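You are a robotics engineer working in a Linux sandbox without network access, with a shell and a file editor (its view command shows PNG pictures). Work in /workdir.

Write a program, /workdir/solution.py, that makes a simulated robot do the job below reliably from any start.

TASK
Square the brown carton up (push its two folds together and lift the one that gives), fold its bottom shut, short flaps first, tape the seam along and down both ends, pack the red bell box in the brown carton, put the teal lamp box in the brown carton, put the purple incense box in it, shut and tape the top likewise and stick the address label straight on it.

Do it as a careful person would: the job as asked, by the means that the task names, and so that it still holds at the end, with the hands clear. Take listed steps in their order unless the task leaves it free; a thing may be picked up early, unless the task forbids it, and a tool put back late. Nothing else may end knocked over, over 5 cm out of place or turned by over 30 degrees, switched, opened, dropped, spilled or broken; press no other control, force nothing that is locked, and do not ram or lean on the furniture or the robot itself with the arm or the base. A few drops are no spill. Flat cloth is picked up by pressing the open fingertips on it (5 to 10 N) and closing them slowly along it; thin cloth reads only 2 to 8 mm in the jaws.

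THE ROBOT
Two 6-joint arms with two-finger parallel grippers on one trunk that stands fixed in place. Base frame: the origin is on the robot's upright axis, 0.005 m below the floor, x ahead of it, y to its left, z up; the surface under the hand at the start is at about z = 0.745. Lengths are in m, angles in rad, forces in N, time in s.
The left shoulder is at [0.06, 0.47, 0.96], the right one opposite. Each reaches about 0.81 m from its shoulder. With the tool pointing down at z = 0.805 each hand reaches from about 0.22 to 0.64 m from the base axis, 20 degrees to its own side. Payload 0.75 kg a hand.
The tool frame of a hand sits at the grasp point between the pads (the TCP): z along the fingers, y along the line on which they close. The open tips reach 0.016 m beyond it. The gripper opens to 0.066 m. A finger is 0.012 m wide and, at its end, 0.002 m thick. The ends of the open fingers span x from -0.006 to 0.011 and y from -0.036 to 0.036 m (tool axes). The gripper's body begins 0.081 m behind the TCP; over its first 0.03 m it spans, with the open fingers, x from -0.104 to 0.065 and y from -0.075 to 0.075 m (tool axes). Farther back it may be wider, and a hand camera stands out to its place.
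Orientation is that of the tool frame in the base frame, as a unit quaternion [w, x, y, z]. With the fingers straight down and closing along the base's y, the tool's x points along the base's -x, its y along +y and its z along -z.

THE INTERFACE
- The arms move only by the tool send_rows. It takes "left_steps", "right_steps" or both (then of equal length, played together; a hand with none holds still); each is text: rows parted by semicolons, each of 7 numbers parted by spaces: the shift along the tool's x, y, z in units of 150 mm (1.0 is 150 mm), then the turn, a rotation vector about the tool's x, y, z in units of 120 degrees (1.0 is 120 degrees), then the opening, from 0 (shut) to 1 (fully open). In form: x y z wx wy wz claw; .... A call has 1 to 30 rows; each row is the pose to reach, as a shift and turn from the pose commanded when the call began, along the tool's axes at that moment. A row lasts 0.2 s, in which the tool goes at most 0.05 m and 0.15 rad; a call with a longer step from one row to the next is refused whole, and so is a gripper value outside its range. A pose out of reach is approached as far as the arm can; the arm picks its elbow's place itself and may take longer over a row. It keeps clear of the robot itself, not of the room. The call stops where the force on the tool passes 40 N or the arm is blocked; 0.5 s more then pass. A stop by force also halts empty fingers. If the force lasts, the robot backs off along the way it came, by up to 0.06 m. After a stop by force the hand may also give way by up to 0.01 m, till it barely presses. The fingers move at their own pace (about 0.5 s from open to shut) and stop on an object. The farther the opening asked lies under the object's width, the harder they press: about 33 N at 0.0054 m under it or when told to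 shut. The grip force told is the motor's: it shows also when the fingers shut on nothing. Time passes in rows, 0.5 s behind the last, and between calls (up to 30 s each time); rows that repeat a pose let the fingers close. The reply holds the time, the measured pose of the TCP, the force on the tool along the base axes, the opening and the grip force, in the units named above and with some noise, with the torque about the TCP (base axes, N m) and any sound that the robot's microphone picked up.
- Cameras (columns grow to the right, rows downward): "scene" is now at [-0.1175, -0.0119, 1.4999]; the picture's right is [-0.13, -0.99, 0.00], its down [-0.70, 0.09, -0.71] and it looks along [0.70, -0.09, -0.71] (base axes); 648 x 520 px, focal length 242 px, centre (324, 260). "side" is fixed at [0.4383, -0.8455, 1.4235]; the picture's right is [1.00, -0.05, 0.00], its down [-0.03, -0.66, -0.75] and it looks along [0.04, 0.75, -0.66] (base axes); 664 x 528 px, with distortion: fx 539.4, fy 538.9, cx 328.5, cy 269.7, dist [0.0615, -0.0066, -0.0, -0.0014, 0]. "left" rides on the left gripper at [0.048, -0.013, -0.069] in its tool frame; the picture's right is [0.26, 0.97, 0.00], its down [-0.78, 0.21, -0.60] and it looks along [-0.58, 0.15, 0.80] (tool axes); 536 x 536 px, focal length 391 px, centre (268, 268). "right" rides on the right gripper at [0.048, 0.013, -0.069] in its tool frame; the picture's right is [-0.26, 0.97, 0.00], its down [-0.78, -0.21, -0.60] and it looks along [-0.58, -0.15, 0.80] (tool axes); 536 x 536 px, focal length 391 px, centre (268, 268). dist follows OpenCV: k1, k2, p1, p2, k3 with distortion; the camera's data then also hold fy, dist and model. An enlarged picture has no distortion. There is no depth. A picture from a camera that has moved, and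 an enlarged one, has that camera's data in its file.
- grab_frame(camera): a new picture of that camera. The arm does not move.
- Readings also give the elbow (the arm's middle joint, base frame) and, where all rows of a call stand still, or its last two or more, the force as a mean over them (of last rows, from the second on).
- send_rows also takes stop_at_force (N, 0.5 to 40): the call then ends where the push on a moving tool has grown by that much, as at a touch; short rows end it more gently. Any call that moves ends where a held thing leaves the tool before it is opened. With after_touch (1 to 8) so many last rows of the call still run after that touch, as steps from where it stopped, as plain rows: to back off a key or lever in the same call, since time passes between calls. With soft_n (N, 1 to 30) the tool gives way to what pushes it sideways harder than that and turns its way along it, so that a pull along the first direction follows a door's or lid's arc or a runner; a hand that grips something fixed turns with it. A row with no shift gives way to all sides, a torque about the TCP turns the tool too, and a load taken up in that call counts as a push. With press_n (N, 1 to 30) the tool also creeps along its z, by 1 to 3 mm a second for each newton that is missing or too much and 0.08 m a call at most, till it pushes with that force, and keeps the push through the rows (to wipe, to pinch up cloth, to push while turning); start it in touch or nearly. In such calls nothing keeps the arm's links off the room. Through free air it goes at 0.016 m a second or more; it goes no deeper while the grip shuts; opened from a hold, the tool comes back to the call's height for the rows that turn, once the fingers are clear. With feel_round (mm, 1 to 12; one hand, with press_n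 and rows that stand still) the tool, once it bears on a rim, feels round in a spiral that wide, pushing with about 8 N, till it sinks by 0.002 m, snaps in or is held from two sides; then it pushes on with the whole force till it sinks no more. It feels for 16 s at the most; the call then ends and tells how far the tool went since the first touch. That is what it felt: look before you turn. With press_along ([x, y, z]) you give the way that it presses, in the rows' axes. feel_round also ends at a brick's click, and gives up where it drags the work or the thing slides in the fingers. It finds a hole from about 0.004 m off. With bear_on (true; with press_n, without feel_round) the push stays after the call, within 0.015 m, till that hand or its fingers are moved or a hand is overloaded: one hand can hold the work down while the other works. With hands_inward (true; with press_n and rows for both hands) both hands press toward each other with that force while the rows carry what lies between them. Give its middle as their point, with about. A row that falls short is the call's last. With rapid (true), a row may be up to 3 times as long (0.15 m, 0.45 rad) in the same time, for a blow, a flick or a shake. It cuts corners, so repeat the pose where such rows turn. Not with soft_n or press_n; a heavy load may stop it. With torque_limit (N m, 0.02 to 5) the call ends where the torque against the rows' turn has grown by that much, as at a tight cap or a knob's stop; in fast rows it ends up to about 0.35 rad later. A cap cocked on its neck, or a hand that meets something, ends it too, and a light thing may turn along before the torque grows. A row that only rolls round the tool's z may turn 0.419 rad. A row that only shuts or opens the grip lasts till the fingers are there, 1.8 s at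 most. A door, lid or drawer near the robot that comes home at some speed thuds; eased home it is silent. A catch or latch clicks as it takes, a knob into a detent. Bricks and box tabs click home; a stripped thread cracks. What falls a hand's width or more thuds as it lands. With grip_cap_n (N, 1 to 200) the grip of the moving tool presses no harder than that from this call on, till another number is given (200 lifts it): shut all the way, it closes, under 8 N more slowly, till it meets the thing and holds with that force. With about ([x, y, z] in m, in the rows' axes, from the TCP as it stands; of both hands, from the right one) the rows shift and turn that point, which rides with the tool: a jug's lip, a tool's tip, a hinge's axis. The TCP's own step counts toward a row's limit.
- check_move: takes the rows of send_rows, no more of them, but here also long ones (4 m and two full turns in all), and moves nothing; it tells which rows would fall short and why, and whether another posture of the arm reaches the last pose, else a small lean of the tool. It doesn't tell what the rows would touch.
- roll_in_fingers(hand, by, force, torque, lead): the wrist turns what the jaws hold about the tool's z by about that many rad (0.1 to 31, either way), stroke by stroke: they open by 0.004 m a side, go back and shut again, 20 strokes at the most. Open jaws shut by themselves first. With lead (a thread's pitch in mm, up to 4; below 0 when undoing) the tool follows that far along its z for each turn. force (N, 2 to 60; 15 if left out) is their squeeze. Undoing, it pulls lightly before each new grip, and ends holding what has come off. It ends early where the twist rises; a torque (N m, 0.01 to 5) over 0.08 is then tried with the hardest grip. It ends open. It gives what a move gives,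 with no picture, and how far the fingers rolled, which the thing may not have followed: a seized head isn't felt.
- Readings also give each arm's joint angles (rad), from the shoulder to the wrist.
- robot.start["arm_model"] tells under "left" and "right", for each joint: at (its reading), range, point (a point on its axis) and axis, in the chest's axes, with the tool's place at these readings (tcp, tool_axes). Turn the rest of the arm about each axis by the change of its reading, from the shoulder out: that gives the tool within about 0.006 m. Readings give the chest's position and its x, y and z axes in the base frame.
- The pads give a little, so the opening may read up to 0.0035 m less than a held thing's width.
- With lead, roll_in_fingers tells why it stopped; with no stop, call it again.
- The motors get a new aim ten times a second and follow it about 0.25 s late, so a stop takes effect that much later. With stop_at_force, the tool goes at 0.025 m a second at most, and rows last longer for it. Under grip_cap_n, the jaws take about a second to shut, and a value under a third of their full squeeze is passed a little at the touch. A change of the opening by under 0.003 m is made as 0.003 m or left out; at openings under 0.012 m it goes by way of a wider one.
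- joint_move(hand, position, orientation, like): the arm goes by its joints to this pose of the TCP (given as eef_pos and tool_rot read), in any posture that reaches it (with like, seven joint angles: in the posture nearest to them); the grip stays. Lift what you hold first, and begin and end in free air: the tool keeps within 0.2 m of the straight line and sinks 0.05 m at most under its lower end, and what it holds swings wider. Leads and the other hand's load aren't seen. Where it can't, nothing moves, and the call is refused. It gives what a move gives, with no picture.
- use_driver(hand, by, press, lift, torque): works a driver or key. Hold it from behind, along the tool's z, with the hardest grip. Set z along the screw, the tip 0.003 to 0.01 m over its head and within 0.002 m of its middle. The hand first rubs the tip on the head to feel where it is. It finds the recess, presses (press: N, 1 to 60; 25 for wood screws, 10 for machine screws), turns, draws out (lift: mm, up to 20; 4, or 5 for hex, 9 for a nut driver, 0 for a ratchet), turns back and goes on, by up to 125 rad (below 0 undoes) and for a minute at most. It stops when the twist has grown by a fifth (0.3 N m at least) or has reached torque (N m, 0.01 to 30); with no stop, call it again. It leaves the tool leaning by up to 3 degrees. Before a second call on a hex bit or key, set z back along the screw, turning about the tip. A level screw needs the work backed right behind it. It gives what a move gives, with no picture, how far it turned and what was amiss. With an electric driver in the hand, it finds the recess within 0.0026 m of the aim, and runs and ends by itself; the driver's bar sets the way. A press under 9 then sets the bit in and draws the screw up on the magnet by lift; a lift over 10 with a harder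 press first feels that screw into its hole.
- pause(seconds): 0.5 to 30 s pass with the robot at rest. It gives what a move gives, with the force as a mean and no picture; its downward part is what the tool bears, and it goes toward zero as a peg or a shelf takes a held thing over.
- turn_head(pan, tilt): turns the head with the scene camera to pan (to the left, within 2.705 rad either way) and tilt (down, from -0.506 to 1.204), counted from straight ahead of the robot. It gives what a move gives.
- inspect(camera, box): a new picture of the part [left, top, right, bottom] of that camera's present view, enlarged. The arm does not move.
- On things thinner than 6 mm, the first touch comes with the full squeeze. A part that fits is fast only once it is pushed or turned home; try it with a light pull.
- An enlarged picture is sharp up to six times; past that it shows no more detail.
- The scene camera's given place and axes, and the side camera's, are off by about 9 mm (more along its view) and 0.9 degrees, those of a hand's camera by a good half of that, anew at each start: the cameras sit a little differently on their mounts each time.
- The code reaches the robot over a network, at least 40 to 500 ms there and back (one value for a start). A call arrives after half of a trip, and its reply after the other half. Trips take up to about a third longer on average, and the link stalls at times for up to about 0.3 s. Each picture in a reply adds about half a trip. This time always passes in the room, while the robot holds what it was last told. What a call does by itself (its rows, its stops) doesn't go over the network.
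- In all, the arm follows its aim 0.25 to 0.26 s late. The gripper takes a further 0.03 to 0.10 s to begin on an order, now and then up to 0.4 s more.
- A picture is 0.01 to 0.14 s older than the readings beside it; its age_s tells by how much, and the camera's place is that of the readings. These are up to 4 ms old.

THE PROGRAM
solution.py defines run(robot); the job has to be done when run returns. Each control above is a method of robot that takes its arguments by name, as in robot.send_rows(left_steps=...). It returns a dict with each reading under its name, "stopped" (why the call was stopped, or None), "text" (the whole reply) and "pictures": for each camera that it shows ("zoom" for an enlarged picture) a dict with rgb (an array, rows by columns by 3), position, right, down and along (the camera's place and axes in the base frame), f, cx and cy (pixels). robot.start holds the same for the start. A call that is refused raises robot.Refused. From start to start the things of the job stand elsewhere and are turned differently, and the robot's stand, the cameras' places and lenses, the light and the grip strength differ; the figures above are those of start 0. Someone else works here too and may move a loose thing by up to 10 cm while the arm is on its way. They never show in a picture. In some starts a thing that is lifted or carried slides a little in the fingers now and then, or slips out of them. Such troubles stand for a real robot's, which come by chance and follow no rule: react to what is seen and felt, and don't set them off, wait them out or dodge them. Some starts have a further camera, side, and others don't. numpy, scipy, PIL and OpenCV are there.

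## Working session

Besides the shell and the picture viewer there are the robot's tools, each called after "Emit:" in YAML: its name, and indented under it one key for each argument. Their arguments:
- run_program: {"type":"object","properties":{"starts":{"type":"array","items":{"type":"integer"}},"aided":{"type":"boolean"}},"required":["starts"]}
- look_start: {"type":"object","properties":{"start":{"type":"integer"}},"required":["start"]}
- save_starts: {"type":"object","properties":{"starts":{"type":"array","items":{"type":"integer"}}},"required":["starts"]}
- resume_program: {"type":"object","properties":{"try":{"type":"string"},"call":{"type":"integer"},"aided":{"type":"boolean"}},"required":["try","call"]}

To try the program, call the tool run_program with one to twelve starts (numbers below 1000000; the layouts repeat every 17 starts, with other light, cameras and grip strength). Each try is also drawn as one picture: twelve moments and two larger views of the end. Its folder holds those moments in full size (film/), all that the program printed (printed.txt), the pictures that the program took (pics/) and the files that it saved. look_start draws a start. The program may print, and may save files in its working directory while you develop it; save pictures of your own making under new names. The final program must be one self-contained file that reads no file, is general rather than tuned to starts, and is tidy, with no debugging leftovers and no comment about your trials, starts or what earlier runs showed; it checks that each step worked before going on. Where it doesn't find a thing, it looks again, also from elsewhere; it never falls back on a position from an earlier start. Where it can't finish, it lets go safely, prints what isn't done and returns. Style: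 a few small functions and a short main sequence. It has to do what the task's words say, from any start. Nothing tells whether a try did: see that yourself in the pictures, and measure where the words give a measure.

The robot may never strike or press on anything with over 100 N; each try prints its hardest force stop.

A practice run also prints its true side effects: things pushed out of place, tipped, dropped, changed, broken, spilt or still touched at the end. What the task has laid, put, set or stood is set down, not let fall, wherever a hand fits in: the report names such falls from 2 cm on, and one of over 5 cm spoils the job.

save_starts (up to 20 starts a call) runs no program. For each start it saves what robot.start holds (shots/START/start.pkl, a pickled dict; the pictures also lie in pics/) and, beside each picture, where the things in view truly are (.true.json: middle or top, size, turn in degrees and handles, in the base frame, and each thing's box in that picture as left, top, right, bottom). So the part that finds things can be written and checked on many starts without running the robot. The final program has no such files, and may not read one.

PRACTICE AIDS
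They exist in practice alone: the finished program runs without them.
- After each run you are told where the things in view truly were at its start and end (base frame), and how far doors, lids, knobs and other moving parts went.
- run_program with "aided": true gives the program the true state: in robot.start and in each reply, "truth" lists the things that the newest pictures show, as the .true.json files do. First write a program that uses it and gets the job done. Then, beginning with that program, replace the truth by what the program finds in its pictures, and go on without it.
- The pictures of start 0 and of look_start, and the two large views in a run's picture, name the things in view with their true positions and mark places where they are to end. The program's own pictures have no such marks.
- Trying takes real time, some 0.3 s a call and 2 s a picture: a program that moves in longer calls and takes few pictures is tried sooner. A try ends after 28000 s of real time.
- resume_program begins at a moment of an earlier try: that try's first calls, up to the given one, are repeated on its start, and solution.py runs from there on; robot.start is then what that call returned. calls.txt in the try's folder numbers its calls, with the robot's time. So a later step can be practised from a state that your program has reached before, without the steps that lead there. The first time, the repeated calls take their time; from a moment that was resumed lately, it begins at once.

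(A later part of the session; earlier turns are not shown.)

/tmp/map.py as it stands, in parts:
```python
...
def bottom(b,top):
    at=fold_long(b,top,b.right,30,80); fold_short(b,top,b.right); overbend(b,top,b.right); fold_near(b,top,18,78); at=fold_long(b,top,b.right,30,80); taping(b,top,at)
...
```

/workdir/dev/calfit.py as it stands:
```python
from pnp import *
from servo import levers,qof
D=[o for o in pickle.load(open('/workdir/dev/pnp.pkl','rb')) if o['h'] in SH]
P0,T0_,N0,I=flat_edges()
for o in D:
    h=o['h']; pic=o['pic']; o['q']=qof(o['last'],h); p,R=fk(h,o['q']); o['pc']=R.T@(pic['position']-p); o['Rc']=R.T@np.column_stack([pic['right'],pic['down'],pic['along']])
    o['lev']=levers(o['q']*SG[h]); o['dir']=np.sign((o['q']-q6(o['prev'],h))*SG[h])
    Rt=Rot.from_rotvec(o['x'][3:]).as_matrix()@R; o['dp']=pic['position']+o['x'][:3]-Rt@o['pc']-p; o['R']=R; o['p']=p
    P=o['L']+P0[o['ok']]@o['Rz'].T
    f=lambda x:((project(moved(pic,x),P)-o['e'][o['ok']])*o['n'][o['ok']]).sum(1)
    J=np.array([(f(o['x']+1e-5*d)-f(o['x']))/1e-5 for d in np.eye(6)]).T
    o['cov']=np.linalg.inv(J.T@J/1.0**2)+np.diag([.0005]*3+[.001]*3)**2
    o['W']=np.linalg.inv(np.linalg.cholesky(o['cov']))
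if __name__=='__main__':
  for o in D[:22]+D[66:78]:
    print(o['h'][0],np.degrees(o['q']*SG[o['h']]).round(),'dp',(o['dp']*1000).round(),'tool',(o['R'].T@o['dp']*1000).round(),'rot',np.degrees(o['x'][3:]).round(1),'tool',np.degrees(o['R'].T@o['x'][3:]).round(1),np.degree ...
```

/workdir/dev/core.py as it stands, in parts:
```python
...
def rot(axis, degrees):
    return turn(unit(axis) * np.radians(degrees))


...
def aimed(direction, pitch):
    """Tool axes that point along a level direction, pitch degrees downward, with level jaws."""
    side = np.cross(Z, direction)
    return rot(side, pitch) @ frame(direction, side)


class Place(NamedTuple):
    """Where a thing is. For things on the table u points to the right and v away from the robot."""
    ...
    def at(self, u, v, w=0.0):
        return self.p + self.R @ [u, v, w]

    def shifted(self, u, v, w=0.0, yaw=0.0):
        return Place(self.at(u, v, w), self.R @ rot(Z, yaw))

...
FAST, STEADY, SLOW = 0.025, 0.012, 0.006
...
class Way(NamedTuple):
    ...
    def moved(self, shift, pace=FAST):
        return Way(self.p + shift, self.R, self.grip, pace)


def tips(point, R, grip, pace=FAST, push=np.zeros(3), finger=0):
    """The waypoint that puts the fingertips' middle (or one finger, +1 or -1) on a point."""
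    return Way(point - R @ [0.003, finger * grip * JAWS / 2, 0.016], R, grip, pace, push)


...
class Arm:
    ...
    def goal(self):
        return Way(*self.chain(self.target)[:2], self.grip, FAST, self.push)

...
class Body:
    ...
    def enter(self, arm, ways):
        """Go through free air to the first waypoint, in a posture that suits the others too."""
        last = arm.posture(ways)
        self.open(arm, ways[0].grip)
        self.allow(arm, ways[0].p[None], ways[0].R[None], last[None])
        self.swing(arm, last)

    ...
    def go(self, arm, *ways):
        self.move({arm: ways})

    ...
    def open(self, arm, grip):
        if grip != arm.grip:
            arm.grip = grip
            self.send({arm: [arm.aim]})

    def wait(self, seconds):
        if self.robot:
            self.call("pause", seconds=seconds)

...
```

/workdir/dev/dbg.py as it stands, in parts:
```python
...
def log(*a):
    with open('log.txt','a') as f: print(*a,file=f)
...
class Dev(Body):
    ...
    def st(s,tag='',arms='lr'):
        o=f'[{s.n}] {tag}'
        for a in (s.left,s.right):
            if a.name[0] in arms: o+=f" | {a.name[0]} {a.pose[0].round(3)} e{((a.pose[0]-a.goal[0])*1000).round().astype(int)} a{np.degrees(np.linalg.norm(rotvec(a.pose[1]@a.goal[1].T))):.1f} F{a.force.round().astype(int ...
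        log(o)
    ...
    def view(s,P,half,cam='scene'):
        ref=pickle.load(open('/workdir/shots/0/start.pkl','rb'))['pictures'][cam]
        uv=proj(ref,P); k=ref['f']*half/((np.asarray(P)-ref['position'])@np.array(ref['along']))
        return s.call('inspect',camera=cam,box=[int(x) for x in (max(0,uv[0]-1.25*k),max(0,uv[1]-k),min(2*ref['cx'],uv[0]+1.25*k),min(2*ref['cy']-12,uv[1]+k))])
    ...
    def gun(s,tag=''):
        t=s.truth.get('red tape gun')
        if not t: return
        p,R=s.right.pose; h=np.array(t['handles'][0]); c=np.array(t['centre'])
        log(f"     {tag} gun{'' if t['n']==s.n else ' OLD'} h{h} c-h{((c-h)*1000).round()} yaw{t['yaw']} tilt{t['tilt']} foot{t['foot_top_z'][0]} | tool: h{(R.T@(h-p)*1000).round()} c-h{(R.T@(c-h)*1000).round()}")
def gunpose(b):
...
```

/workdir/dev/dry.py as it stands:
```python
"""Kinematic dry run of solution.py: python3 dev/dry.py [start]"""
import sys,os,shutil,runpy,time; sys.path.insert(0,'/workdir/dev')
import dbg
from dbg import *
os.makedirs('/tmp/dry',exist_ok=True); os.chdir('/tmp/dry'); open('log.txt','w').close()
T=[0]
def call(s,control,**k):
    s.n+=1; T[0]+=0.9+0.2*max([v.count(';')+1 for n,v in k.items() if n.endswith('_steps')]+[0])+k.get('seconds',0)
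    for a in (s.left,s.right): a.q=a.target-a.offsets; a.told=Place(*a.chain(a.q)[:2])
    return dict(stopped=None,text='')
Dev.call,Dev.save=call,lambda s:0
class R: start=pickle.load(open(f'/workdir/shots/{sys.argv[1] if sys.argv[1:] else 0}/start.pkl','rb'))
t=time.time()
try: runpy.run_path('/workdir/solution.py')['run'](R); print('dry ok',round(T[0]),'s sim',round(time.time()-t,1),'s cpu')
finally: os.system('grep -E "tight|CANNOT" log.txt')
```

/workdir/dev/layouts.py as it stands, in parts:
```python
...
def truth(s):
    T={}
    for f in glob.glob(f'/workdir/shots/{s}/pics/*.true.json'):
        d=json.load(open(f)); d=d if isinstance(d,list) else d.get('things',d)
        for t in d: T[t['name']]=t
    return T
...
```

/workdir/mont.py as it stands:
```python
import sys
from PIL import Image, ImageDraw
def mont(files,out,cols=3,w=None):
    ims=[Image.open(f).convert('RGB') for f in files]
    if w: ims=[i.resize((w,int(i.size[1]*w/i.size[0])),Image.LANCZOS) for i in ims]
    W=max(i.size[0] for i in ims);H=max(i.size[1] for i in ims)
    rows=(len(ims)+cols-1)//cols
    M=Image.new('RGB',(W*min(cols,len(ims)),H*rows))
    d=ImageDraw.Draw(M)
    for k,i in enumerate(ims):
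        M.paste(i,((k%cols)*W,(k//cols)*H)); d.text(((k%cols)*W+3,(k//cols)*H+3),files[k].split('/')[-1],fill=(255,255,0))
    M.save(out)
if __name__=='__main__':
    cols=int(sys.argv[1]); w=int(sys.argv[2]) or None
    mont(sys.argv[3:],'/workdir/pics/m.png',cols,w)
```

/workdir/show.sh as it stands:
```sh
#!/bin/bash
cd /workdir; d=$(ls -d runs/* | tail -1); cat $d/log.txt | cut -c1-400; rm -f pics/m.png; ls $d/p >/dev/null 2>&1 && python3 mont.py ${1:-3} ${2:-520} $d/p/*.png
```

View /workdir/pics/m.png

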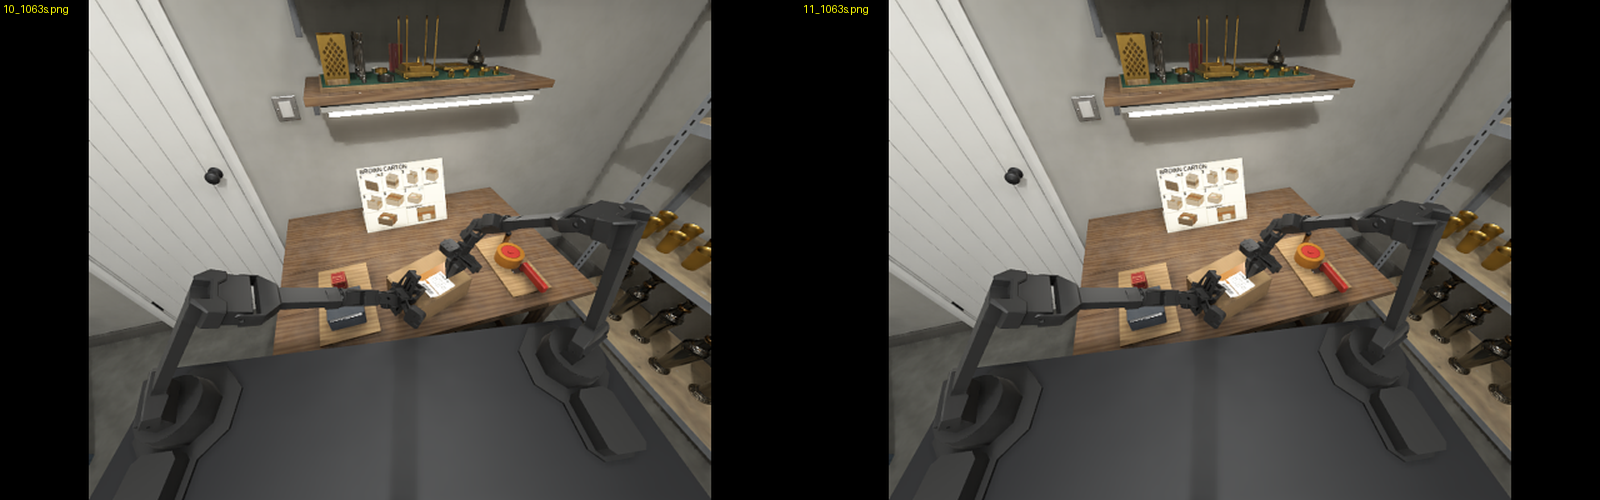

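```bash
cd /workdir; cat > solution.py <<'E'
import sys; sys.path.insert(0,'/workdir/dev')
from dbg import *
from stages import *
def run(robot):
    b=Dev(robot,('063_start0',396)); l,r=b.left,b.right; B=b.B
    top=Place(np.array([0.384,-0.1755,0.849]),rot(Z,-64)); L=top.shifted(0,-0.0433,0.001); V=L.p
    def rep(tag,cam='scene'):
        b.st(tag); b.view(V,0.1,cam); t=b.truth['address label']; log('    ',((t['centre']-L.p)@L.R*1000).round(),t['yaw'],t['tilt'],t['foot_top_z'],t['n']==b.n)
    R=aimed(top.u,40)@rot(Z,90)
    ws=[tips(L.at(-0.015,0,0.11),R,0),tips(L.at(-0.015,0,0.08),R,0,SLOW),tips(L.at(-0.037,0,0.045),R,0,SLOW),tips(L.at(-0.045,0,0.018),R,0,0.004)]
    b.go(l,l.goal.moved(0.02*Z),*ws); rep('down')
    W=aimed(-top.u,60); dab=lambda u:tips(L.at(u,0),W,0.5,SLOW,-8*Z); up=lambda u:dab(u).moved(0.015*Z,STEADY)
    b.enter(r,[dab(.04).moved(0.05*Z),dab(-0.06)]); b.go(r,up(.048),dab(.048),up(.048),up(.032),dab(.032),up(.032),up(.016),dab(.016)); rep('pressed')
    b.open(l,0.15); rep('open'); b.go(l,l.goal.moved(-0.03*top.u,0.004)); rep('back'); b.go(l,l.goal.moved(-0.03*top.u+0.06*Z)); rep('away')
    b.go(r,up(.016),*[w for u in (0,-.016,-.032,-.048) for w in (up(u),dab(u),up(u))]); b.go(r,r.goal.moved(0.06*Z+0.1*top.u,STEADY)); rep('wiped'); b.wait(10); rep('later','side')
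E
python3 dev/dry.py | tail
```

```text
dry ok 52 s sim 0.1 s cpu
```

Emit:
resume_program:
  try: "063_start0"
  call: 396
  aided: true

```text
start 0: the program ran to its end; ended at 1090 s after 19 calls; force stops 0; side effects: none; picture: runs/065_start0/film.png
truly, at the start (base frame, m): brown carton middle [0.411, -0.132, 0.747], turned -82.0 degrees; red bell box middle [0.431, 0.189, 0.794], turned -82.0 degrees; brown carton inside top [0.367, -0.138, 0.833], turned -82.0 degrees; teal lamp box middle [0.445, 0.09, 0.787], turned -82.0 degrees; purple incense box middle [0.522, 0.151, 0.775], turned -82.0 degrees; address label middle [0.3, 0.12, 0.832], turned -82.0 degrees; label feeder middle [0.325, 0.124, 0.794], turned -82.0 degrees; order board middle [0.394, 0.133, 0.751], turned -82.0 degrees; brown carton back bottom flap middle [0.342, -0.313, 0.756], turned to 0.0 degrees (shut 90.0, open 0.0); brown carton front bottom flap middle [0.318, -0.145, 0.747], turned to 0.0 degrees (shut 90.0, open 0.0); brown carton back wall middle [0.435, -0.3, 0.756], turned to 178.0 degrees (shut 90.0, open 0.0); brown carton left bottom flap middle [0.317, -0.11, 0.753], turned to 0.0 degrees (shut 90.0, open 0.0); brown carton left wall middle [0.406, -0.097, 0.753], turned to 2.0 degrees (shut 90.0, open 0.0); brown carton right bottom flap middle [0.351, -0.348, 0.75], turned to -0.0 degrees (shut 90.0, open 0.0); brown carton right wall middle [0.44, -0.335, 0.75], turned to 2.0 degrees (shut 90.0, open 0.0); brown carton left top flap middle [0.495, -0.085, 0.753], turned to 0.0 degrees (shut 90.0, open 0.0)
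truly, at the end (base frame, m): brown carton middle [0.459, -0.132, 0.797], turned -64.0 degrees; red bell box middle [0.437, 0.152, 0.794], turned -82.0 degrees; address label middle [0.344, -0.187, 0.85], turned -154.0 degrees; brown carton right top flap middle [0.417, -0.244, 0.844], turned to 90.0 degrees (shut 90.0, open 0.0); brown carton back top flap middle [0.345, -0.195, 0.848], turned to 90.3 degrees (shut 90.0, open 0.0); brown carton front top flap middle [0.421, -0.151, 0.848], turned to 90.2 degrees (shut 90.0, open 0.0); brown carton left wall middle [0.329, -0.064, 0.797], turned to 87.8 degrees (shut 90.0, open 0.0); brown carton right wall middle [0.437, -0.283, 0.797], turned to 87.8 degrees (shut 90.0, open 0.0); brown carton back wall middle [0.307, -0.215, 0.797], turned to 92.2 degrees (shut 90.0, open 0.0); brown carton right bottom flap middle [0.417, -0.244, 0.75], turned to 89.7 degrees (shut 90.0, open 0.0); brown carton back bottom flap middle [0.345, -0.195, 0.747], turned to 90.0 degrees (shut 90.0, open 0.0); label feeder middle [0.326, 0.124, 0.794], turned -82.0 degrees; order board middle [0.394, 0.133, 0.751], turned -82.0 degrees; red tape gun middle [0.463, -0.558, 0.786], turned 8.0 degrees; tape gun board middle [0.49, -0.55, 0.751], turned -82.0 degrees
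truly, parts that move: brown carton back bottom flap turns from 90 (shut) to 0 (open) degrees: 0 at the start, 0 to 90 on the way, 90 at the end; brown carton front bottom flap turns from 90 (shut) to 0 (open) degrees: 0 at the start, 0 to 0 on the way, 0 at the end; brown carton back wall turns from 90 (shut) to 0 (open) degrees: 178 at the start, 92.2 to 178 on the way, 92.2 at the end; brown carton left bottom flap turns from 90 (shut) to 0 (open) degrees: 0 at the start, 0 to 89.7 on the way, 89.7 at the end; brown carton left wall turns from 90 (shut) to 0 (open) degrees: 2 at the start, 2 to 87.8 on the way, 87.8 at the end; brown carton right bottom flap turns from 90 (shut) to 0 (open) degrees: -0 at the start, -0 to 89.7 on the way, 89.7 at the end; brown carton right wall turns from 90 (shut) to 0 (open) degrees: 2 at the start, 2 to 87.8 on the way, 87.8 at the end; brown carton left top flap turns from 90 (shut) to 0 (open) degrees: 0 at the start, 0 to 91.3 on the way, 91.3 at the end
```

```bash
cd /workdir; ./show.sh 4 420 | grep -v tight
```

```text
[398] down | l [ 0.317 -0.143  0.878] e[0 1 0] a0.7 F[ 3 -4  6] w0.0 r0.51 | r [ 0.465 -0.388  1.159] e[-1  0  2] a0.3 F[ 0 -1 -7] w52.5 r0.46
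     [-3.  2. 12.] -153.0 0 [0.849, 0.874] True
[403] pressed | l [ 0.317 -0.143  0.878] e[0 1 0] a0.7 F[ 3 -5  2] w0.0 r0.51 | r [ 0.352 -0.214  0.869] e[-2  0  3] a0.7 F[ 0 -5 28] w32.2 r0.38
     [-3.  2. 12.] -154.0 0 [0.849, 0.874] True
[405] open | l [ 0.317 -0.143  0.877] e[ 0  2 -1] a0.3 F[ 1 -3  4] w10.0 r0.51 | r [ 0.352 -0.214  0.868] e[-2  0  3] a0.5 F[ 2 -5 27] w32.2 r0.38
     [-4.  2.  9.] -154.0 0 [0.849, 0.87] True
[407] back | l [ 0.304 -0.118  0.88 ] e[0 0 2] a0.4 F[  5 -15  -5] w10.0 r0.48 | r [ 0.352 -0.214  0.869] e[-2  0  3] a0.6 F[ 2 -5 27] w32.2 r0.38
     [-7.  2.  0.] -154.0 0 [0.849, 0.85] True
[409] away | l [ 0.29  -0.092  0.94 ] e[-1 -1  2] a0.2 F[  5 -15  -5] w10.0 r0.47 | r [ 0.352 -0.214  0.869] e[-2  0  3] a0.6 F[ 1 -4 27] w32.2 r0.38
     [-7.  2.  0.] -154.0 0 [0.849, 0.85] True
[412] wiped | l [ 0.29  -0.091  0.941] e[-1  0  2] a0.1 F[  5 -14  -4] w10.0 r0.47 | r [ 0.37  -0.247  0.941] e[-1 -1  0] a0.2 F[-2  1 -8] w32.6 r0.41
     [-7.  2.  0.] -154.0 0 [0.849, 0.85] True
[414] later | l [ 0.29  -0.091  0.941] e[-1  0  2] a0.1 F[  5 -14  -5] w10.0 r0.47 | r [ 0.37  -0.248  0.941] e[-1 -1  0] a0.2 F[ 0  1 -8] w32.6 r0.41
     [-7.  2.  0.] -154.0 0 [0.849, 0.85] True
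```

View /workdir/pics/m.png

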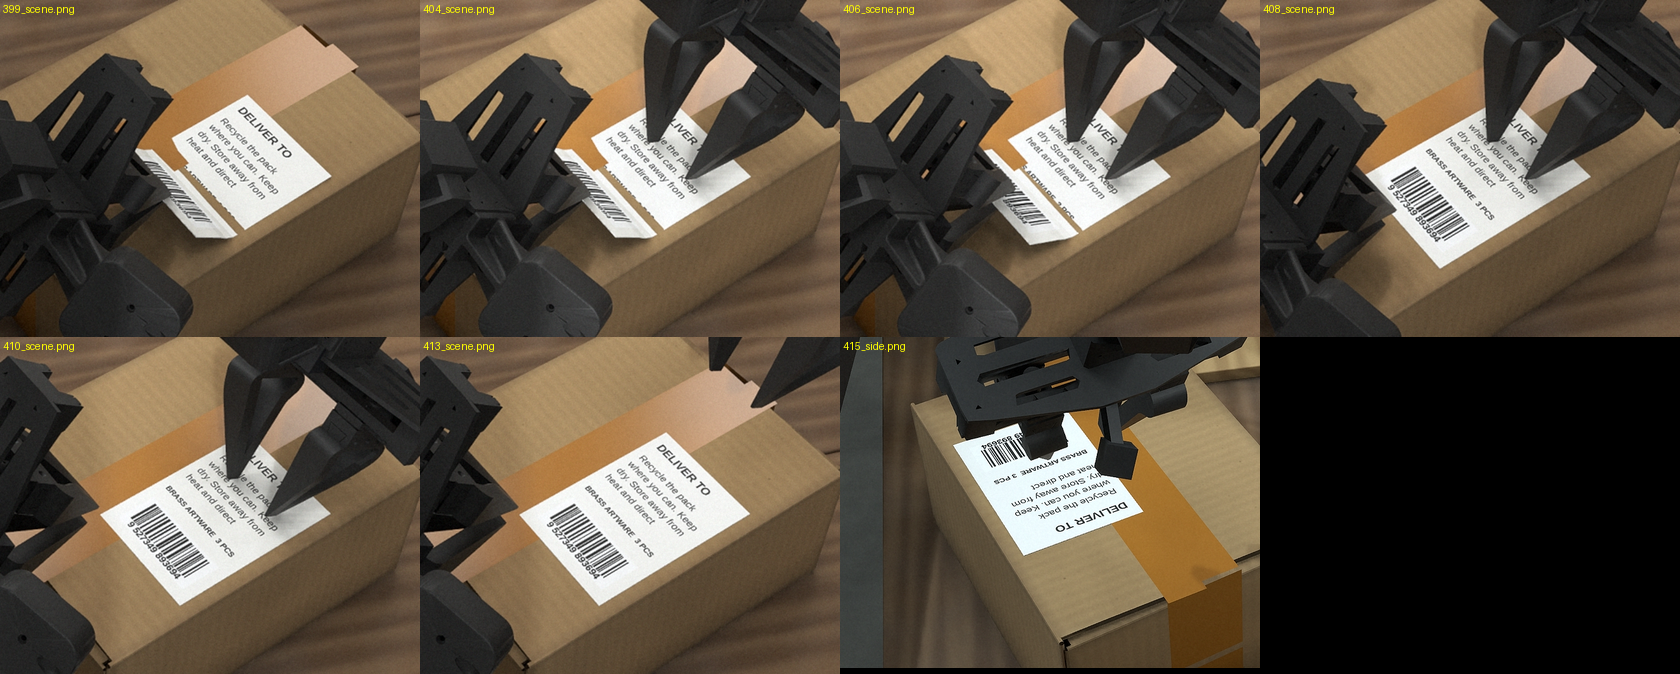

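```bash
cd /workdir
for r in 008 015 017 019 026 030 054 055 056; do echo "== $r"; grep -v -E "^(import|from|def run)" runs/${r}_start0/solution.py | cut -c1-260; done
```

```text
== 008
    b=Bot(robot)
    S=robot.start['pictures']
    c=b.truth['brown carton']; Rz=rot(Z,c['yaw']+90); v=Rz@X; u=-Rz@Y
    zt=c['foot_top_z'][0]
    L=np.array([*c['centre'][:2],zt])-0.12*u
    def RL(a): return rot(v,-a)@frame(-Z,-u)
    def RR(a): return rot(v,a)@frame(-Z,-u)
    def atl(p,a): return (p-RL(a)@[0.003,0.033,0.016],RL(a),1)
    def atr(p,a): return (p-RR(a)@[0.003,-0.033,0.016],RR(a),1)
    F0=L+0.41*u
    b.jump('left',*atl(L-0.015*u+0.08*Z,15)[:2])
    b.jump('right',*atr(F0+0.015*u+0.08*Z,18)[:2]); b.st()
    b.go(left=[atl(L-0.015*u+0.001*Z,15)],right=[atr(F0+0.015*u+0.008*Z,18)],v=0.015); b.st()
    b.go(left=[atl(L-0.00*u+0.001*Z,15)],right=[atr(F0+0.00*u+0.008*Z,18)],v=0.005); b.st(); b.tr()
    b.pic('left'); b.pic('right')
    view(b,'scene',S['scene'],L+0.03*u+0.04*Z,0.1);view(b,'scene',S['scene'],F0-0.03*u+0.04*Z,0.1)
    for d in (0.01,0.02,0.03,0.04,0.05):
        r=b.go(right=[atr(F0-d*u+(0.008+0.3*d)*Z,18+150*d)],v=0.005); b.st(); b.tr(d)
        if r['stopped'] or b.truth['brown carton back wall']['now']<170: break
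    b.pic('side');view(b,'scene',S['scene'],L+0.2*u,0.25)
== 015
    b=Bot(robot,('008_start0',13))
    S=pickle.load(open('/workdir/shots/0/start.pkl','rb'))['pictures']
    c=b.truth['brown carton']; Rz=rot(Z,c['yaw']+90); v=Rz@X; u=-Rz@Y
    zt=c['foot_top_z'][0]
    L=np.array([*c['centre'][:2],zt])-0.12*u
    def RL(a): return rot(v,-a)@frame(-Z,-u)
    def RR(a): return rot(v,a)@frame(-Z,-u)
    def atl(p,a,g=1): return (p-RL(a)@[0.003,0.033*g,0.016],RL(a),g)
    def atr(p,a): return (p-RR(a)@[0.003,-0.033,0.016],RR(a),1)
    def pose(th,sh,a,sq):
        l=L+sh*u; t=np.radians(th)
        F=l+(0.24+0.17*np.cos(t))*u+0.17*np.sin(t)*Z
        return atl(l+0.004*u+0.002*Z,a),atr(F-sq*unit(F-l)+0.018*Z,25)
    th=lambda: b.truth['brown carton left wall']['now']
    b.go(right=[pose(7,0,22,.035)[1]],v=0.005); b.st(); b.tr()
    seqs=[[(12,.008,21,.022)],[(18,.018,27,.02)],[(25,.03,35,.018)],[(35,.05,44,.015)],[(45,.07,53,.012)],[(54,.085,60,.012)]]
    for seq in seqs:
        P=[pose(*t) for t in seq]
        r=b.go(left=[p[0] for p in P],right=[p[1] for p in P],v=0.006,w=0.025); b.st(); b.tr(seq[-1])
        if seq[-1][0] in (25,54): b.pic('side')
        if r['stopped'] or th()<3: b.pic('side'); return
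    view(b,'scene',S['scene'],L+0.2*u+0.08*Z,0.25)
    p=b.cmd['right'][0]
    for k in range(1,5):
        b.go(right=[(p+0.015*k*u-0.008*k*Z,)],v=0.01); b.st(); b.tr()
    b.go(right=[(p+0.08*u+0.05*Z,)],v=0.01); b.tr()
    for i in range(2): b.call('pause',seconds=4); b.tr()
    view(b,'scene',S['scene'],L+0.2*u+0.08*Z,0.25)
== 017
    b=Bot(robot,('016_start0',22))
    S=pickle.load(open('/workdir/shots/0/start.pkl','rb'))['pictures']
    Rz=rot(Z,8); v=Rz@X; u=-Rz@Y
    L=np.array([0.411,-0.122,.745])-0.12*u+0.085*u
    def RR(a): return rot(v,a)@frame(-Z,-u)
    def atr(p,a): return (p-RR(a)@[0.003,-0.033,0.016],RR(a),1)
    def pose(th,sq,top=None,dz=0,a=25):
        t=np.radians(th); l=L+(0.036-0.057/np.tan(np.radians(top or th)))*u
        F=l+(0.24+0.17*np.cos(t))*u+0.17*np.sin(t)*Z
        return atr(F-sq*unit(F-l)+(0.006+dz)*Z,a)
    for at,top in ((90,105),(105,120),(120,130)):
        r=b.go(right=[pose(t,.012,dz=-.006) for t in range(at,top+1,5)],v=0.008); b.st(); b.tr(top)
    view(b,'scene',S['scene'],L+0.1*u+0.08*Z,0.25)
    for t in range(120,20,-10):
        b.go(right=[pose(t,-.002,top,-0.018,35)],v=0.006,w=0.05); b.st(); b.tr(t)
        if t==80: view(b,'scene',S['scene'],L+0.1*u+0.08*Z,0.25)
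    for i in range(2): b.call('pause',seconds=5); b.tr()
    view(b,'scene',S['scene'],L+0.1*u+0.08*Z,0.25)
== 019
    b=Bot(robot,('017_start0',25))
    S=pickle.load(open('/workdir/shots/0/start.pkl','rb'))['pictures']
    Rz=rot(Z,6); v=Rz@X; u=-Rz@Y
    def RR(a): return rot(v,a)@frame(-Z,-u)
    def atr(p,a): return (p-RR(a)@[0.003,-0.033,0.016],RR(a),1)
    L=np.array([0.437,-0.287,.745])-0.12*u
    for th in range(128,30,-6):
        t=np.radians(th); F=L+(0.24+0.17*np.cos(t))*u+0.17*np.sin(t)*Z
        b.go(right=[atr(F+0.002*u+(0.012+(128-th)*0.0004)*Z,35)],v=0.006,w=0.05); b.st(); b.tr(th)
        if abs(b.truth['brown carton left wall']['now']-th)>20: break
    b.go(right=[(b.cmd['right'][0]+0.05*Z,)])
    for i in range(3): b.call('pause',seconds=5); b.tr()
== 026
    b=Dev(robot,('019_start0',43)); l,r=b.left,b.right
    Rz=rot(Z,6); v=Rz@X; u=-Rz@Y
    B=np.array([0.442,-0.331,0.914]); V=np.array([0.42,-0.25,0.9])
    b.move(left=[(l.goal[0]+0.15*Z,l.goal[1]),(l.goal[0]+0.22*Z+0.25*Y,l.goal[1])],right=[(r.goal[0]+0.05*Z,r.goal[1])])
    a=rot(Z,-20)@v
    R=frame(a,-Z); G=B-0.038*v-0.02*u
    b.jump(r,*tips(G-0.125*a+0.08*Z,R,1)[:2],near=np.array([0,0,0,-1.5,1,0]))
    b.go(r,tips(G-0.125*a,R,0.5)); b.rep('before',V,arms='r'); log(r.q)
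    b.go(r,tips(G-0.025*a,R,0.5),tips(G,frame(v,-Z),0.5),step=0.01); b.rep('in',arms='r'); R=frame(v,-Z)
    b.open(r,0); b.rep('pinch',V,arms='r')
    b.go(r,tips(G+0.04*Z,R,0),step=0.008); b.rep('lift',arms='r')
    b.go(r,tips(G+0.11*Z+0.03*v-0.02*u,rot(u,-30)@R,0),step=0.01,swing=0.05); b.rep('30',V,arms='r')
    b.go(r,tips(G+0.11*Z+0.06*v-0.05*u,rot(u,-60)@R,0),step=0.01,swing=0.05); b.rep('60',arms='r')
    G=np.array([0.46,-0.22,0.745+0.174])
    b.go(r,tips(G+0.06*Z,rot(u,-90)@R,0),step=0.01,swing=0.05); b.rep('90',V,arms='r'); b.view(V,0.3,'side'); log(r.q)
== 030
    b=Dev(robot,('026_start0',55)); l,r=b.left,b.right
    V=np.array([0.40,-0.15,0.93])
    R=rot(Z,-4)@r.goal[1]; G=np.array([0.46,-0.11,0.745+0.183])
    b.go(r,tips(G+0.01*Z,R,0)); b.go(r,tips(G,R,0),step=0.006)
    b.open(r,0.3); b.go(r,tips(G+0.05*Z-0.04*Y,R,0.3),tips(G+0.115*Z-0.07*Y,rot(X,15)@R,0.3),step=0.012); b.rep('free',V,arms='r')
    T=b.truth
    H={a:np.array(T[f'brown carton {a.name} bottom flap']['pivot']) for a in (l,r)}
    n={a:unit(np.cross(T[f'brown carton {a.name} bottom flap']['axis'],Z)) for a in (l,r)}; log(H.values(),n.values())
    def way(arm,a,rad,pitch,off=0.004):
        c,s=np.cos(np.radians(a)),np.sin(np.radians(a)); m=n[arm]; side=np.cross(Z,m)
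        R=rot(side,pitch)@frame(m,side)
        return tips(H[arm]+rad*(c*Z+s*m)+off*(s*Z-c*m),R,0)
    def both(*k,**kk): b.move(left=[way(l,*x) for x in k],right=[way(r,*x) for x in k],**kk)
    b.jump(l,*way(l,0,0.13,40,0.03)[:2])
    both((0,0.13,40,0.03),(0,0.068,40,0.02)); b.rep('ready',V)
    for k in ((20,.068,45),(45,.066,50),(70,.062,55),(92,.055,60)):
        both(k,step=0.006); b.rep(f'{k}',V if k[0] in(45,92) else None)
    both((70,.062,55),(45,.066,50),(10,0.08,45),step=0.008); b.rep('free',V)
== 054
    b=Dev(robot,('051_start0',208)); l,r=b.left,b.right; T=0.745
    C,u,v=b.box(); C[2]=T+0.136; V=np.array([0.42,-0.19,0.88])
    def hands(P,u,roll,gap,f):
        return tips(P-(0.1233+gap)*u,aimed(u,10),0,f*u),tips(P+(0.1233+gap)*u,rot(u,roll)@aimed(-u,10),1,-f*u)
    def both(ws,**k): return b.move(left=[w[0] for w in ws],right=[w[1] for w in ws],**k)
    P=C-0.05*v
    D=np.array([0.45,-0.2,0]); ws=[hands(P+0.1*Z,u,0,0.03,0),hands(P,u,0,0.02,0),hands(P,u,0,0,0),hands(P,u,0,0,11)]
    for a in np.linspace(0,1,7):
        th=np.radians(90*a); h=0.136*np.cos(th)+0.138*np.sin(th)+0.015; Q=P+a*(D-P); Q[2]=T+h; uu=rot(Z,-19*a)@u
        ws.append(hands(Q,uu,-90*a,0,11))
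    Q=Q-0.016*Z; ws+=[hands(Q,uu,-90,0,11),hands(Q,uu,-90,0.02,0),hands(Q+0.12*Z,uu,-90,0.03,0)]
    b.open(l,0); b.open(r,1)
    enter(b,l,[w[0] for w in ws]); enter(b,r,[w[1] for w in ws])
    both(ws[:2]); both(ws[2:4],step=0.005); b.rep('clamp')
    both(ws[4:8],step=0.008,swing=0.06); b.rep('45',V)
    both(ws[8:11],step=0.008,swing=0.06); b.rep('90')
    both(ws[11:13],step=0.004); b.rep('down',V); both(ws[13:])
    b.go(l,raised(l.goal+(0,),0.08))
    u=uu; v=np.cross(Z,u); B=D+(T+0.1747)*Z
    a=rot(Z,-20)@v; R=frame(a,-Z); G=B-0.038*v; R1=frame(v,-Z)
    E=np.array([0.40,-0.19,T+0.10]); u2=rot(Z,-60)@X; v2=np.cross(Z,u2); E=E+0.0865*v2; R2=frame(-Z,-v2)
    way=[tips(G-0.125*a+0.08*Z,R,0.5),tips(G-0.125*a,R,0.5),tips(G-0.025*a,R,0.5),tips(G,R1,0.5),tips(G+0.04*Z,R1,0),tips((G+E)/2+0.11*Z,rot(u,-45)@R1,0),tips(E+0.05*Z,R2,0),tips(E,R2,0),tips(E+0.11*Z-0.03*v2,rot(u2,15)@R2,0.3)]
    b.open(r,0.5); enter(b,r,way); b.go(r,way[1]); b.go(r,*way[2:4],step=0.01); b.rep('in'); b.open(r,0); b.rep('pinch',V)
    b.go(r,*way[4:7],step=0.01,swing=0.05); b.rep('up',V); b.go(r,way[7],step=0.005); b.rep('set'); b.open(r,0.3); b.go(r,way[8],step=0.012); b.rep('free',V)
== 055
    b=Dev(robot,('054_start0',221)); l,r=b.left,b.right; T=0.745; B=b.B; V=np.array([0.38,-0.08,0.85])
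    C=Place(np.array([0.447,-0.197,T]),rot(Z,-73)); u,v=C.u,C.v
    b.work=[C.block((-.125,-.137,0),(.125,.055,.178))]
    a=rot(Z,-20)@v; R=frame(a,-Z); G=C.at(0,-0.040,0.1747); R1=frame(v,-Z)
    D=B.shifted(0.24,-0.07); E=D.at(0,0.0865,0.1); R2=frame(-Z,-D.v)
    way=[tips(G-0.12*a,R,0.5),tips(G-0.025*a,R,0.5,STEADY),tips(G,R1,0.5,SLOW),tips(G+0.04*Z,R1,0,SLOW),tips((G+E)/2+0.11*Z,rot(u,-45)@R1,0,STEADY),tips(E+0.05*Z,R2,0,STEADY),tips(E,R2,0,SLOW),tips(E+0.11*Z-0.02*D.v,rot(D.u,10)@R2,0.4,STEADY)]
    b.enter(l,[tips(B.at(0,0,0.3),aimed(B.u,60),1)])
    b.enter(r,way); b.go(r,*way[1:3]); b.rep('in'); b.open(r,0); b.rep('pinch',V)
    b.go(r,*way[3:6]); b.rep('up',V); b.go(r,way[6]); b.rep('set'); b.go(r,way[7]); b.rep('free',V)
    b.view(B.at(0,-0.08,0.07),0.09);b.view(B.at(0,-0.08,0.07),0.1,'side')
== 056
    b=Dev(robot,('055_start0',237)); l,r=b.left,b.right; T=0.745; B=b.B; V=np.array([0.38,-0.08,0.85])
    C=Place(np.array([0.3595,-0.1255,T]),rot(Z,-81)); u,v=C.u,C.v
    b.work=[C.block((-.125,-.09,0),(.125,.09,.19)),b.blocks.pop('items')]
    b.enter(r,[tips(C.at(0.25,0,0.3),aimed(-u,60),1)])
    for name,(x,y),h,w,bite,slot,pitch,roll in (('red bell box',(-.05,.044),.075,.05,.022,.058,47,20),('teal lamp box',(.05,.044),.06,.052,.02,-.006,65,20),('purple incense box',(0,.129),.036,.042,.016,.03,56,-10)):
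        g=min(1,(w+0.014)/JAWS); R=aimed(B.u,pitch); P=B.at(x,y,0.012+h-bite); R2=rot(u,roll)@aimed(u,pitch); side=0.104*R2[:,2]@v; low=0.0066+h-bite+0.012
        up=0.189+h-bite+0.025
        R1=rot(u,20)@aimed(u,pitch)
        A=[tips(P+0.06*Z,R,g),tips(P,R,g,SLOW),tips(P+0.06*Z,R,0,SLOW),tips(P+0.19*Z,R,0,STEADY),tips(C.at(-0.14,0.03,up),R1,0,STEADY),tips(C.at(slot-0.07,0.03,up),R1,0,STEADY),tips(C.at(slot,0.03,0.155),R1,0,STEADY),tips(C.at(slot,side,0.12),R2,0,SLOW),tips(C
        g=(w+0.008)/JAWS
        A+=[A[7]._replace(grip=g),A[6]._replace(grip=g),A[5]._replace(grip=g)]
        b.enter(l,A); b.go(l,A[1]); l.grip=0; b.send({l:[l.aim]},grip_cap_n=12); b.rep('grip',arms='l')
        b.go(l,*A[2:8]); b.rep('over',arms='l'); b.go(l,A[8]); b.rep('in',V,arms='l'); b.go(l,*A[9:]); b.rep('out',V,arms='l')
        t=b.truth[name]; log(t['n'],(np.array(t['centre'])-C.p)@C.R,t['yaw'],t['tilt'])
    b.send({l:[l.aim]},grip_cap_n=200); b.call('grab_frame',camera='left')
```

```bash
cd /workdir
cat dev/pnp.py; cat dev/calfit2.py; grep -v -E "^(import|from)" runs/024_start0/solution.py; python3 mont.py 6 320 $(for i in $(seq 0 16); do echo shots/$i/pics/*scene.png; done)
```

```text
import sys,glob; sys.path.insert(0,'/workdir/dev')
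from kin import *
from ortho import loadpic
import cv2
from scipy.optimize import least_squares
def flat_edges(d=(0.1325,0.136,0.003,0.407,0.17),step=0.006):
    """points, tangents, outward dirs in (v,-u,z) from L"""
    vs,vl,u0,u1,uT=d; z=lambda u:0.0066+0.0059*min(u/0.17,1)
    seg=[((-.045,u0-.003),(.045,u0-.003),(0,-1)),((-.045,u1+.003),(.045,u1+.003),(0,1))]
    for s in (1,-1):
        seg+=[((s*vs,.008),(s*vs,.162),(s,0)),((s*vl,.178),(s*vl,.402),(s,0)),((s*.056,u0),(s*.128,u0),(0,-1)),((s*.056,u1),(s*.13,u1),(0,1)),
              ((s*.058,uT-.003),(s*.128,uT-.003),(0,1)),((s*.058,uT+.003),(s*.128,uT+.003),(0,-1))]
    P=[];T=[];N=[];I=[]
    for i,(a,b,n) in enumerate(seg):
        A=np.array([a[0],-a[1],z(a[1])]); B=np.array([b[0],-b[1],z(b[1])])
        for t in np.linspace(0,1,int(np.linalg.norm(B-A)/step)): P.append(A+t*(B-A)); T.append(unit(B-A)); N.append([n[0],-n[1],0]); I.append(i)
    return np.array(P),np.array(T),np.array(N,float),np.array(I)
def moved(pic,x):
    R=Rot.from_rotvec(x[3:]).as_matrix()
    return dict(pic,position=np.array(pic['position'])+x[:3],**{k:R@pic[k] for k in ('right','down','along')})
def samp(im,uv): 
    uv=uv.astype(np.float32); sh=uv.shape[:-1]; uv=uv.reshape(-1,uv.shape[-2],2)
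    return cv2.remap(im,uv[...,0]-.5,uv[...,1]-.5,cv2.INTER_LINEAR,borderMode=cv2.BORDER_REPLICATE).reshape(sh+im.shape[2:])
def normals(pic,P,T,N):
    p=project(pic,P); t=project(pic,P+1e-3*T)-p; n=t[:,::-1]*[1,-1]; n/=np.linalg.norm(n,axis=1)[:,None]
    return p,n*np.sign((n*(project(pic,P+1e-3*N)-p)).sum(1))[:,None]
def fit(pic,P,T,N):
    lg=np.log(cv2.GaussianBlur(pic['rgb'].astype(np.float32),(0,0),0.8)+4)
    ch=cv2.GaussianBlur(lg@np.array([[-.65,1,-.35],[.25,0,-.25]],np.float32).T,(0,0),1.2)
    c=project(pic,P.mean(0)).astype(int); ref=np.median(ch[c[1]-40:c[1]+40,c[0]-40:c[0]+40].reshape(-1,2),0)
    like=np.exp(-((ch-ref)**2).sum(-1)/2/0.035**2); G=cv2.GaussianBlur(pic['rgb'][...,1].astype(np.float32),(0,0),0.7)
    H,W=G.shape
    p,n=normals(pic,P,T,N); best=(-1,); g=np.arange(-66,67,3.); sh=np.stack(np.meshgrid(g,g),-1).reshape(-1,1,2)
    for a in np.radians(np.arange(-8,9,2)):
        p,n=normals(moved(pic,np.r_[0,0,0,a*np.array(pic['along'])]),P[::2],T[::2],N[::2])
        s=(samp(like,p-5*n+sh)-samp(like,p+5*n+sh)).mean(1)
        if s.max()>best[0]: best=(s.max(),a,sh[s.argmax(),0])
    x=np.r_[0,0,0,best[1]*np.array(pic['along'])+(best[2][1]*np.array(pic['right'])-best[2][0]*np.array(pic['down']))/pic['f']/1.1]
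    for r in (14,8,4,2.5):
        p,n=normals(moved(pic,x),P,T,N); d=np.arange(-r,r+.01,.1); uv=p[:,None]+d[:,None]*n[:,None]
        gi=samp(G,uv-.7*n[:,None]); go=samp(G,uv+.7*n[:,None]); ins=samp(G,uv-2.5*n[:,None])
        s=(gi-go)/np.maximum(ins.max(1),30)[:,None]*(samp(like,uv-3.5*n[:,None])>0.5)
        k=s.argmax(1); e=uv[np.arange(len(p)),k]
        out=samp(lg,(e+9*n)[None])[0]
        ok=(s.max(1)>0.04)&(k>0)&(k<len(d)-1)&(e>4).all(1)&(e<[W-4,H-4]).all(1)&(out[:,0]-out[:,2]>0.2)
        res=least_squares(lambda x:((project(moved(pic,x),P[ok])-e[ok])*n[ok]).sum(1),x,loss='cauchy',f_scale=r/5); x=res.x
    return x,ok,e,n,res.fun
if __name__=='__main__':
    out=[]
    for run in sys.argv[1:]:
        Hh=pickle.load(open(f'/workdir/runs/{run}/hist.pkl','rb')); c=Hh[0]['truth']['brown carton']; Rz=rot(Z,c['yaw']+90)
        L=np.array([*c['centre'][:2],c['foot_top_z'][0]])+0.12*Rz@Y
        P,T,N,I=flat_edges(); P=L+P@Rz.T; T=T@Rz.T; N=N@Rz.T
        for f in sorted(glob.glob(f'/workdir/runs/{run}/p/*.png')):
            pic=loadpic(f); n,h=f.split('/')[-1][:-4].split('_'); st=Hh[int(n)]
            x,ok,e,nn,r=fit(pic,P,T,N)
            pic.pop('rgb'); out.append(dict(run=run,h=h,pic=pic,x=x,ok=ok,e=e,n=nn,r=r,last=st['last'],prev=Hh[int(n)-2]['last'],L=L,Rz=Rz))
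    pickle.dump(out,open('/workdir/dev/pnp.pkl','wb'))
    print([(o['ok'].sum().item(),round(np.median(abs(o['r'])).item(),2)) for o in out[::4]])
    for i in range(14): print(i,np.median(np.concatenate([o['r'][I[o['ok']]==i] for o in out])).round(2),end=' | ')
from calfit import *
def resid(o,off,mount,extra,cart):
    h=o['h']; g=o['lev'][:,2]+0.4*o['lev'][:,3]*np.array([0,0,0,.3,.3,1])+o['lev'][:,0]
    dq=off+extra[:6]*g+extra[6:12]*np.tanh(g/0.005)+extra[12:18]*o['dir']
    p,R=fk(h,o['q']+dq*SG[h]); pos=p+R@(o['pc']+mount[:3]); Rc=R@Rot.from_rotvec(mount[3:]).as_matrix()@o['Rc']
    Rk=Rz_(cart[2]); pos=o['L']+Rk@(pos-o['L'])+[cart[0],cart[1],cart[3]]; Rc=Rk@Rc
    x=np.r_[pos-o['pic']['position'],Rot.from_matrix(Rc@(o['R']@o['Rc']).T).as_rotvec()]
    return x-o['x']
for name,m in (('offsets',[]),('sag',[1,2,3,4,5]),('sag+play',[1,2,3,4,5,9,10,11]),('all',[1,2,3,4,5,9,10,11,12,13,14,15,16,17])):
  print(name)
  for run in sorted({o['run'] for o in D}):
    S=[o for o in D if o['run']==run and np.linalg.norm(o['dp'])<0.03]
    def un(x,o):
        k=12*(o['h']=='right'); e=np.zeros(18); e[m]=x[28:]
        return x[k:k+6],x[k+6:k+12],e,x[24:28]
    pri=np.r_[[.05]*6,[.004]*3,[.007]*3,[.05]*6,[.004]*3,[.007]*3,.0005,.0005,.005,.0005,[.1]*len(m)]
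    r=least_squares(lambda x:np.r_[np.concatenate([o['W']@resid(o,*un(x,o)) for o in S]),x/pri],np.zeros(28+len(m)),loss='soft_l1',x_scale=pri)
    E=np.array([resid(o,*un(r.x,o)) for o in S])
    print(run,len(S),'pos',(np.percentile(np.linalg.norm(E[:,:3],axis=1),[50,90])*1000).round(1),'rot',np.degrees(np.percentile(np.linalg.norm(E[:,3:],axis=1),[50,90])).round(2),r.x[28:].round(4))
    if name in('all','offsets'):
      for k in (0,12): print('   off',np.degrees(r.x[k:k+6]).round(2),'mount',(r.x[k+6:k+9]*1000).round(1),np.degrees(r.x[k+9:k+12]).round(2))
def ok(h,p,R):
    s=ik(h,p,R)
    return s is not None and reach(h,p,R)<0.585 and (s*SG[h]>LO+0.1).all() and (s*SG[h]<HI-0.1).all() and abs(s[4])>0.25
def run(robot):
    b=Bot(robot); rng=np.random.default_rng(1)
    c=b.truth['brown carton']; Rz=rot(Z,c['yaw']+90); v=Rz@X; u=-Rz@Y
    C=np.array(c['centre'])+0.085*u
    park={h:(np.array([0.4,s*0.45,1.05]),DOWN) for h,s in (('left',1),('right',-1))}
    for h in park: b.jump(h,*park[h])
    view(b,'scene',robot.start['pictures']['scene'],C,0.4)
    for h in ('right','left'):
        pic=robot.start['pictures'][h]; R0=q2R(robot.start[h+'_tool_rot'])
        Rc=R0.T@np.column_stack([pic['right'],pic['down'],pic['along']]); pc=R0.T@(np.array(pic['position'])-robot.start[h+'_eef_pos'])
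        n=0
        while n<22:
            d=rot(Z,rng.uniform(0,360))@rot(X,rng.uniform(0,50))@-Z
            R=rot(d,rng.uniform(0,360))@frame(d,X)@Rc.T; p=C-d*rng.uniform(0.34,0.46)-R@pc
            p1=p+rng.normal(0,0.03,3); R1=rot(rng.normal(size=3),15)@R
            if not(ok(h,p,R) and ok(h,p1,R1)) or min(p[2],p1[2])<0.95 or R[2,2]>0.1 or p[0]>0.58 or p[0]<0.2: continue
            if np.abs(ik(h,p,R)-ik(h,p1,R1)).max()>1: continue
            try: b.jump(h,p1,R1,np.insert(ik(h,p1,R1),2,0))
            except robot.Refused as e: log('refused',e); continue
            b.go(**{h:[(p,R,1)]}); b.pic(h); n+=1
        b.jump(h,*park[h],np.insert(ik(h,*park[h]),2,0))
    for i in range(70):
        way={}
        for h,s in (('left',1),('right',-1)):
            p0,R0,_=b.cmd[h]
            while 1:
                k=rng.choice([0.15,0.5,1,1.5]); p=p0+rng.normal(0,0.06*k,3); R=rot(rng.normal(size=3),22*k)@R0
                if ok(h,p,R) and 0.95<p[2]<1.2 and 0.25<p[0]<0.6 and (0.0<p[1]<0.5 if s>0 else -0.6<p[1]<-0.22) and R[2,2]<0.05 and np.abs(ik(h,p,R)-q6(b.last,h)).max()<1: break
            way[h]=[(p,R,1)]
        b.go(**way,v=0.02,w=0.1)
```

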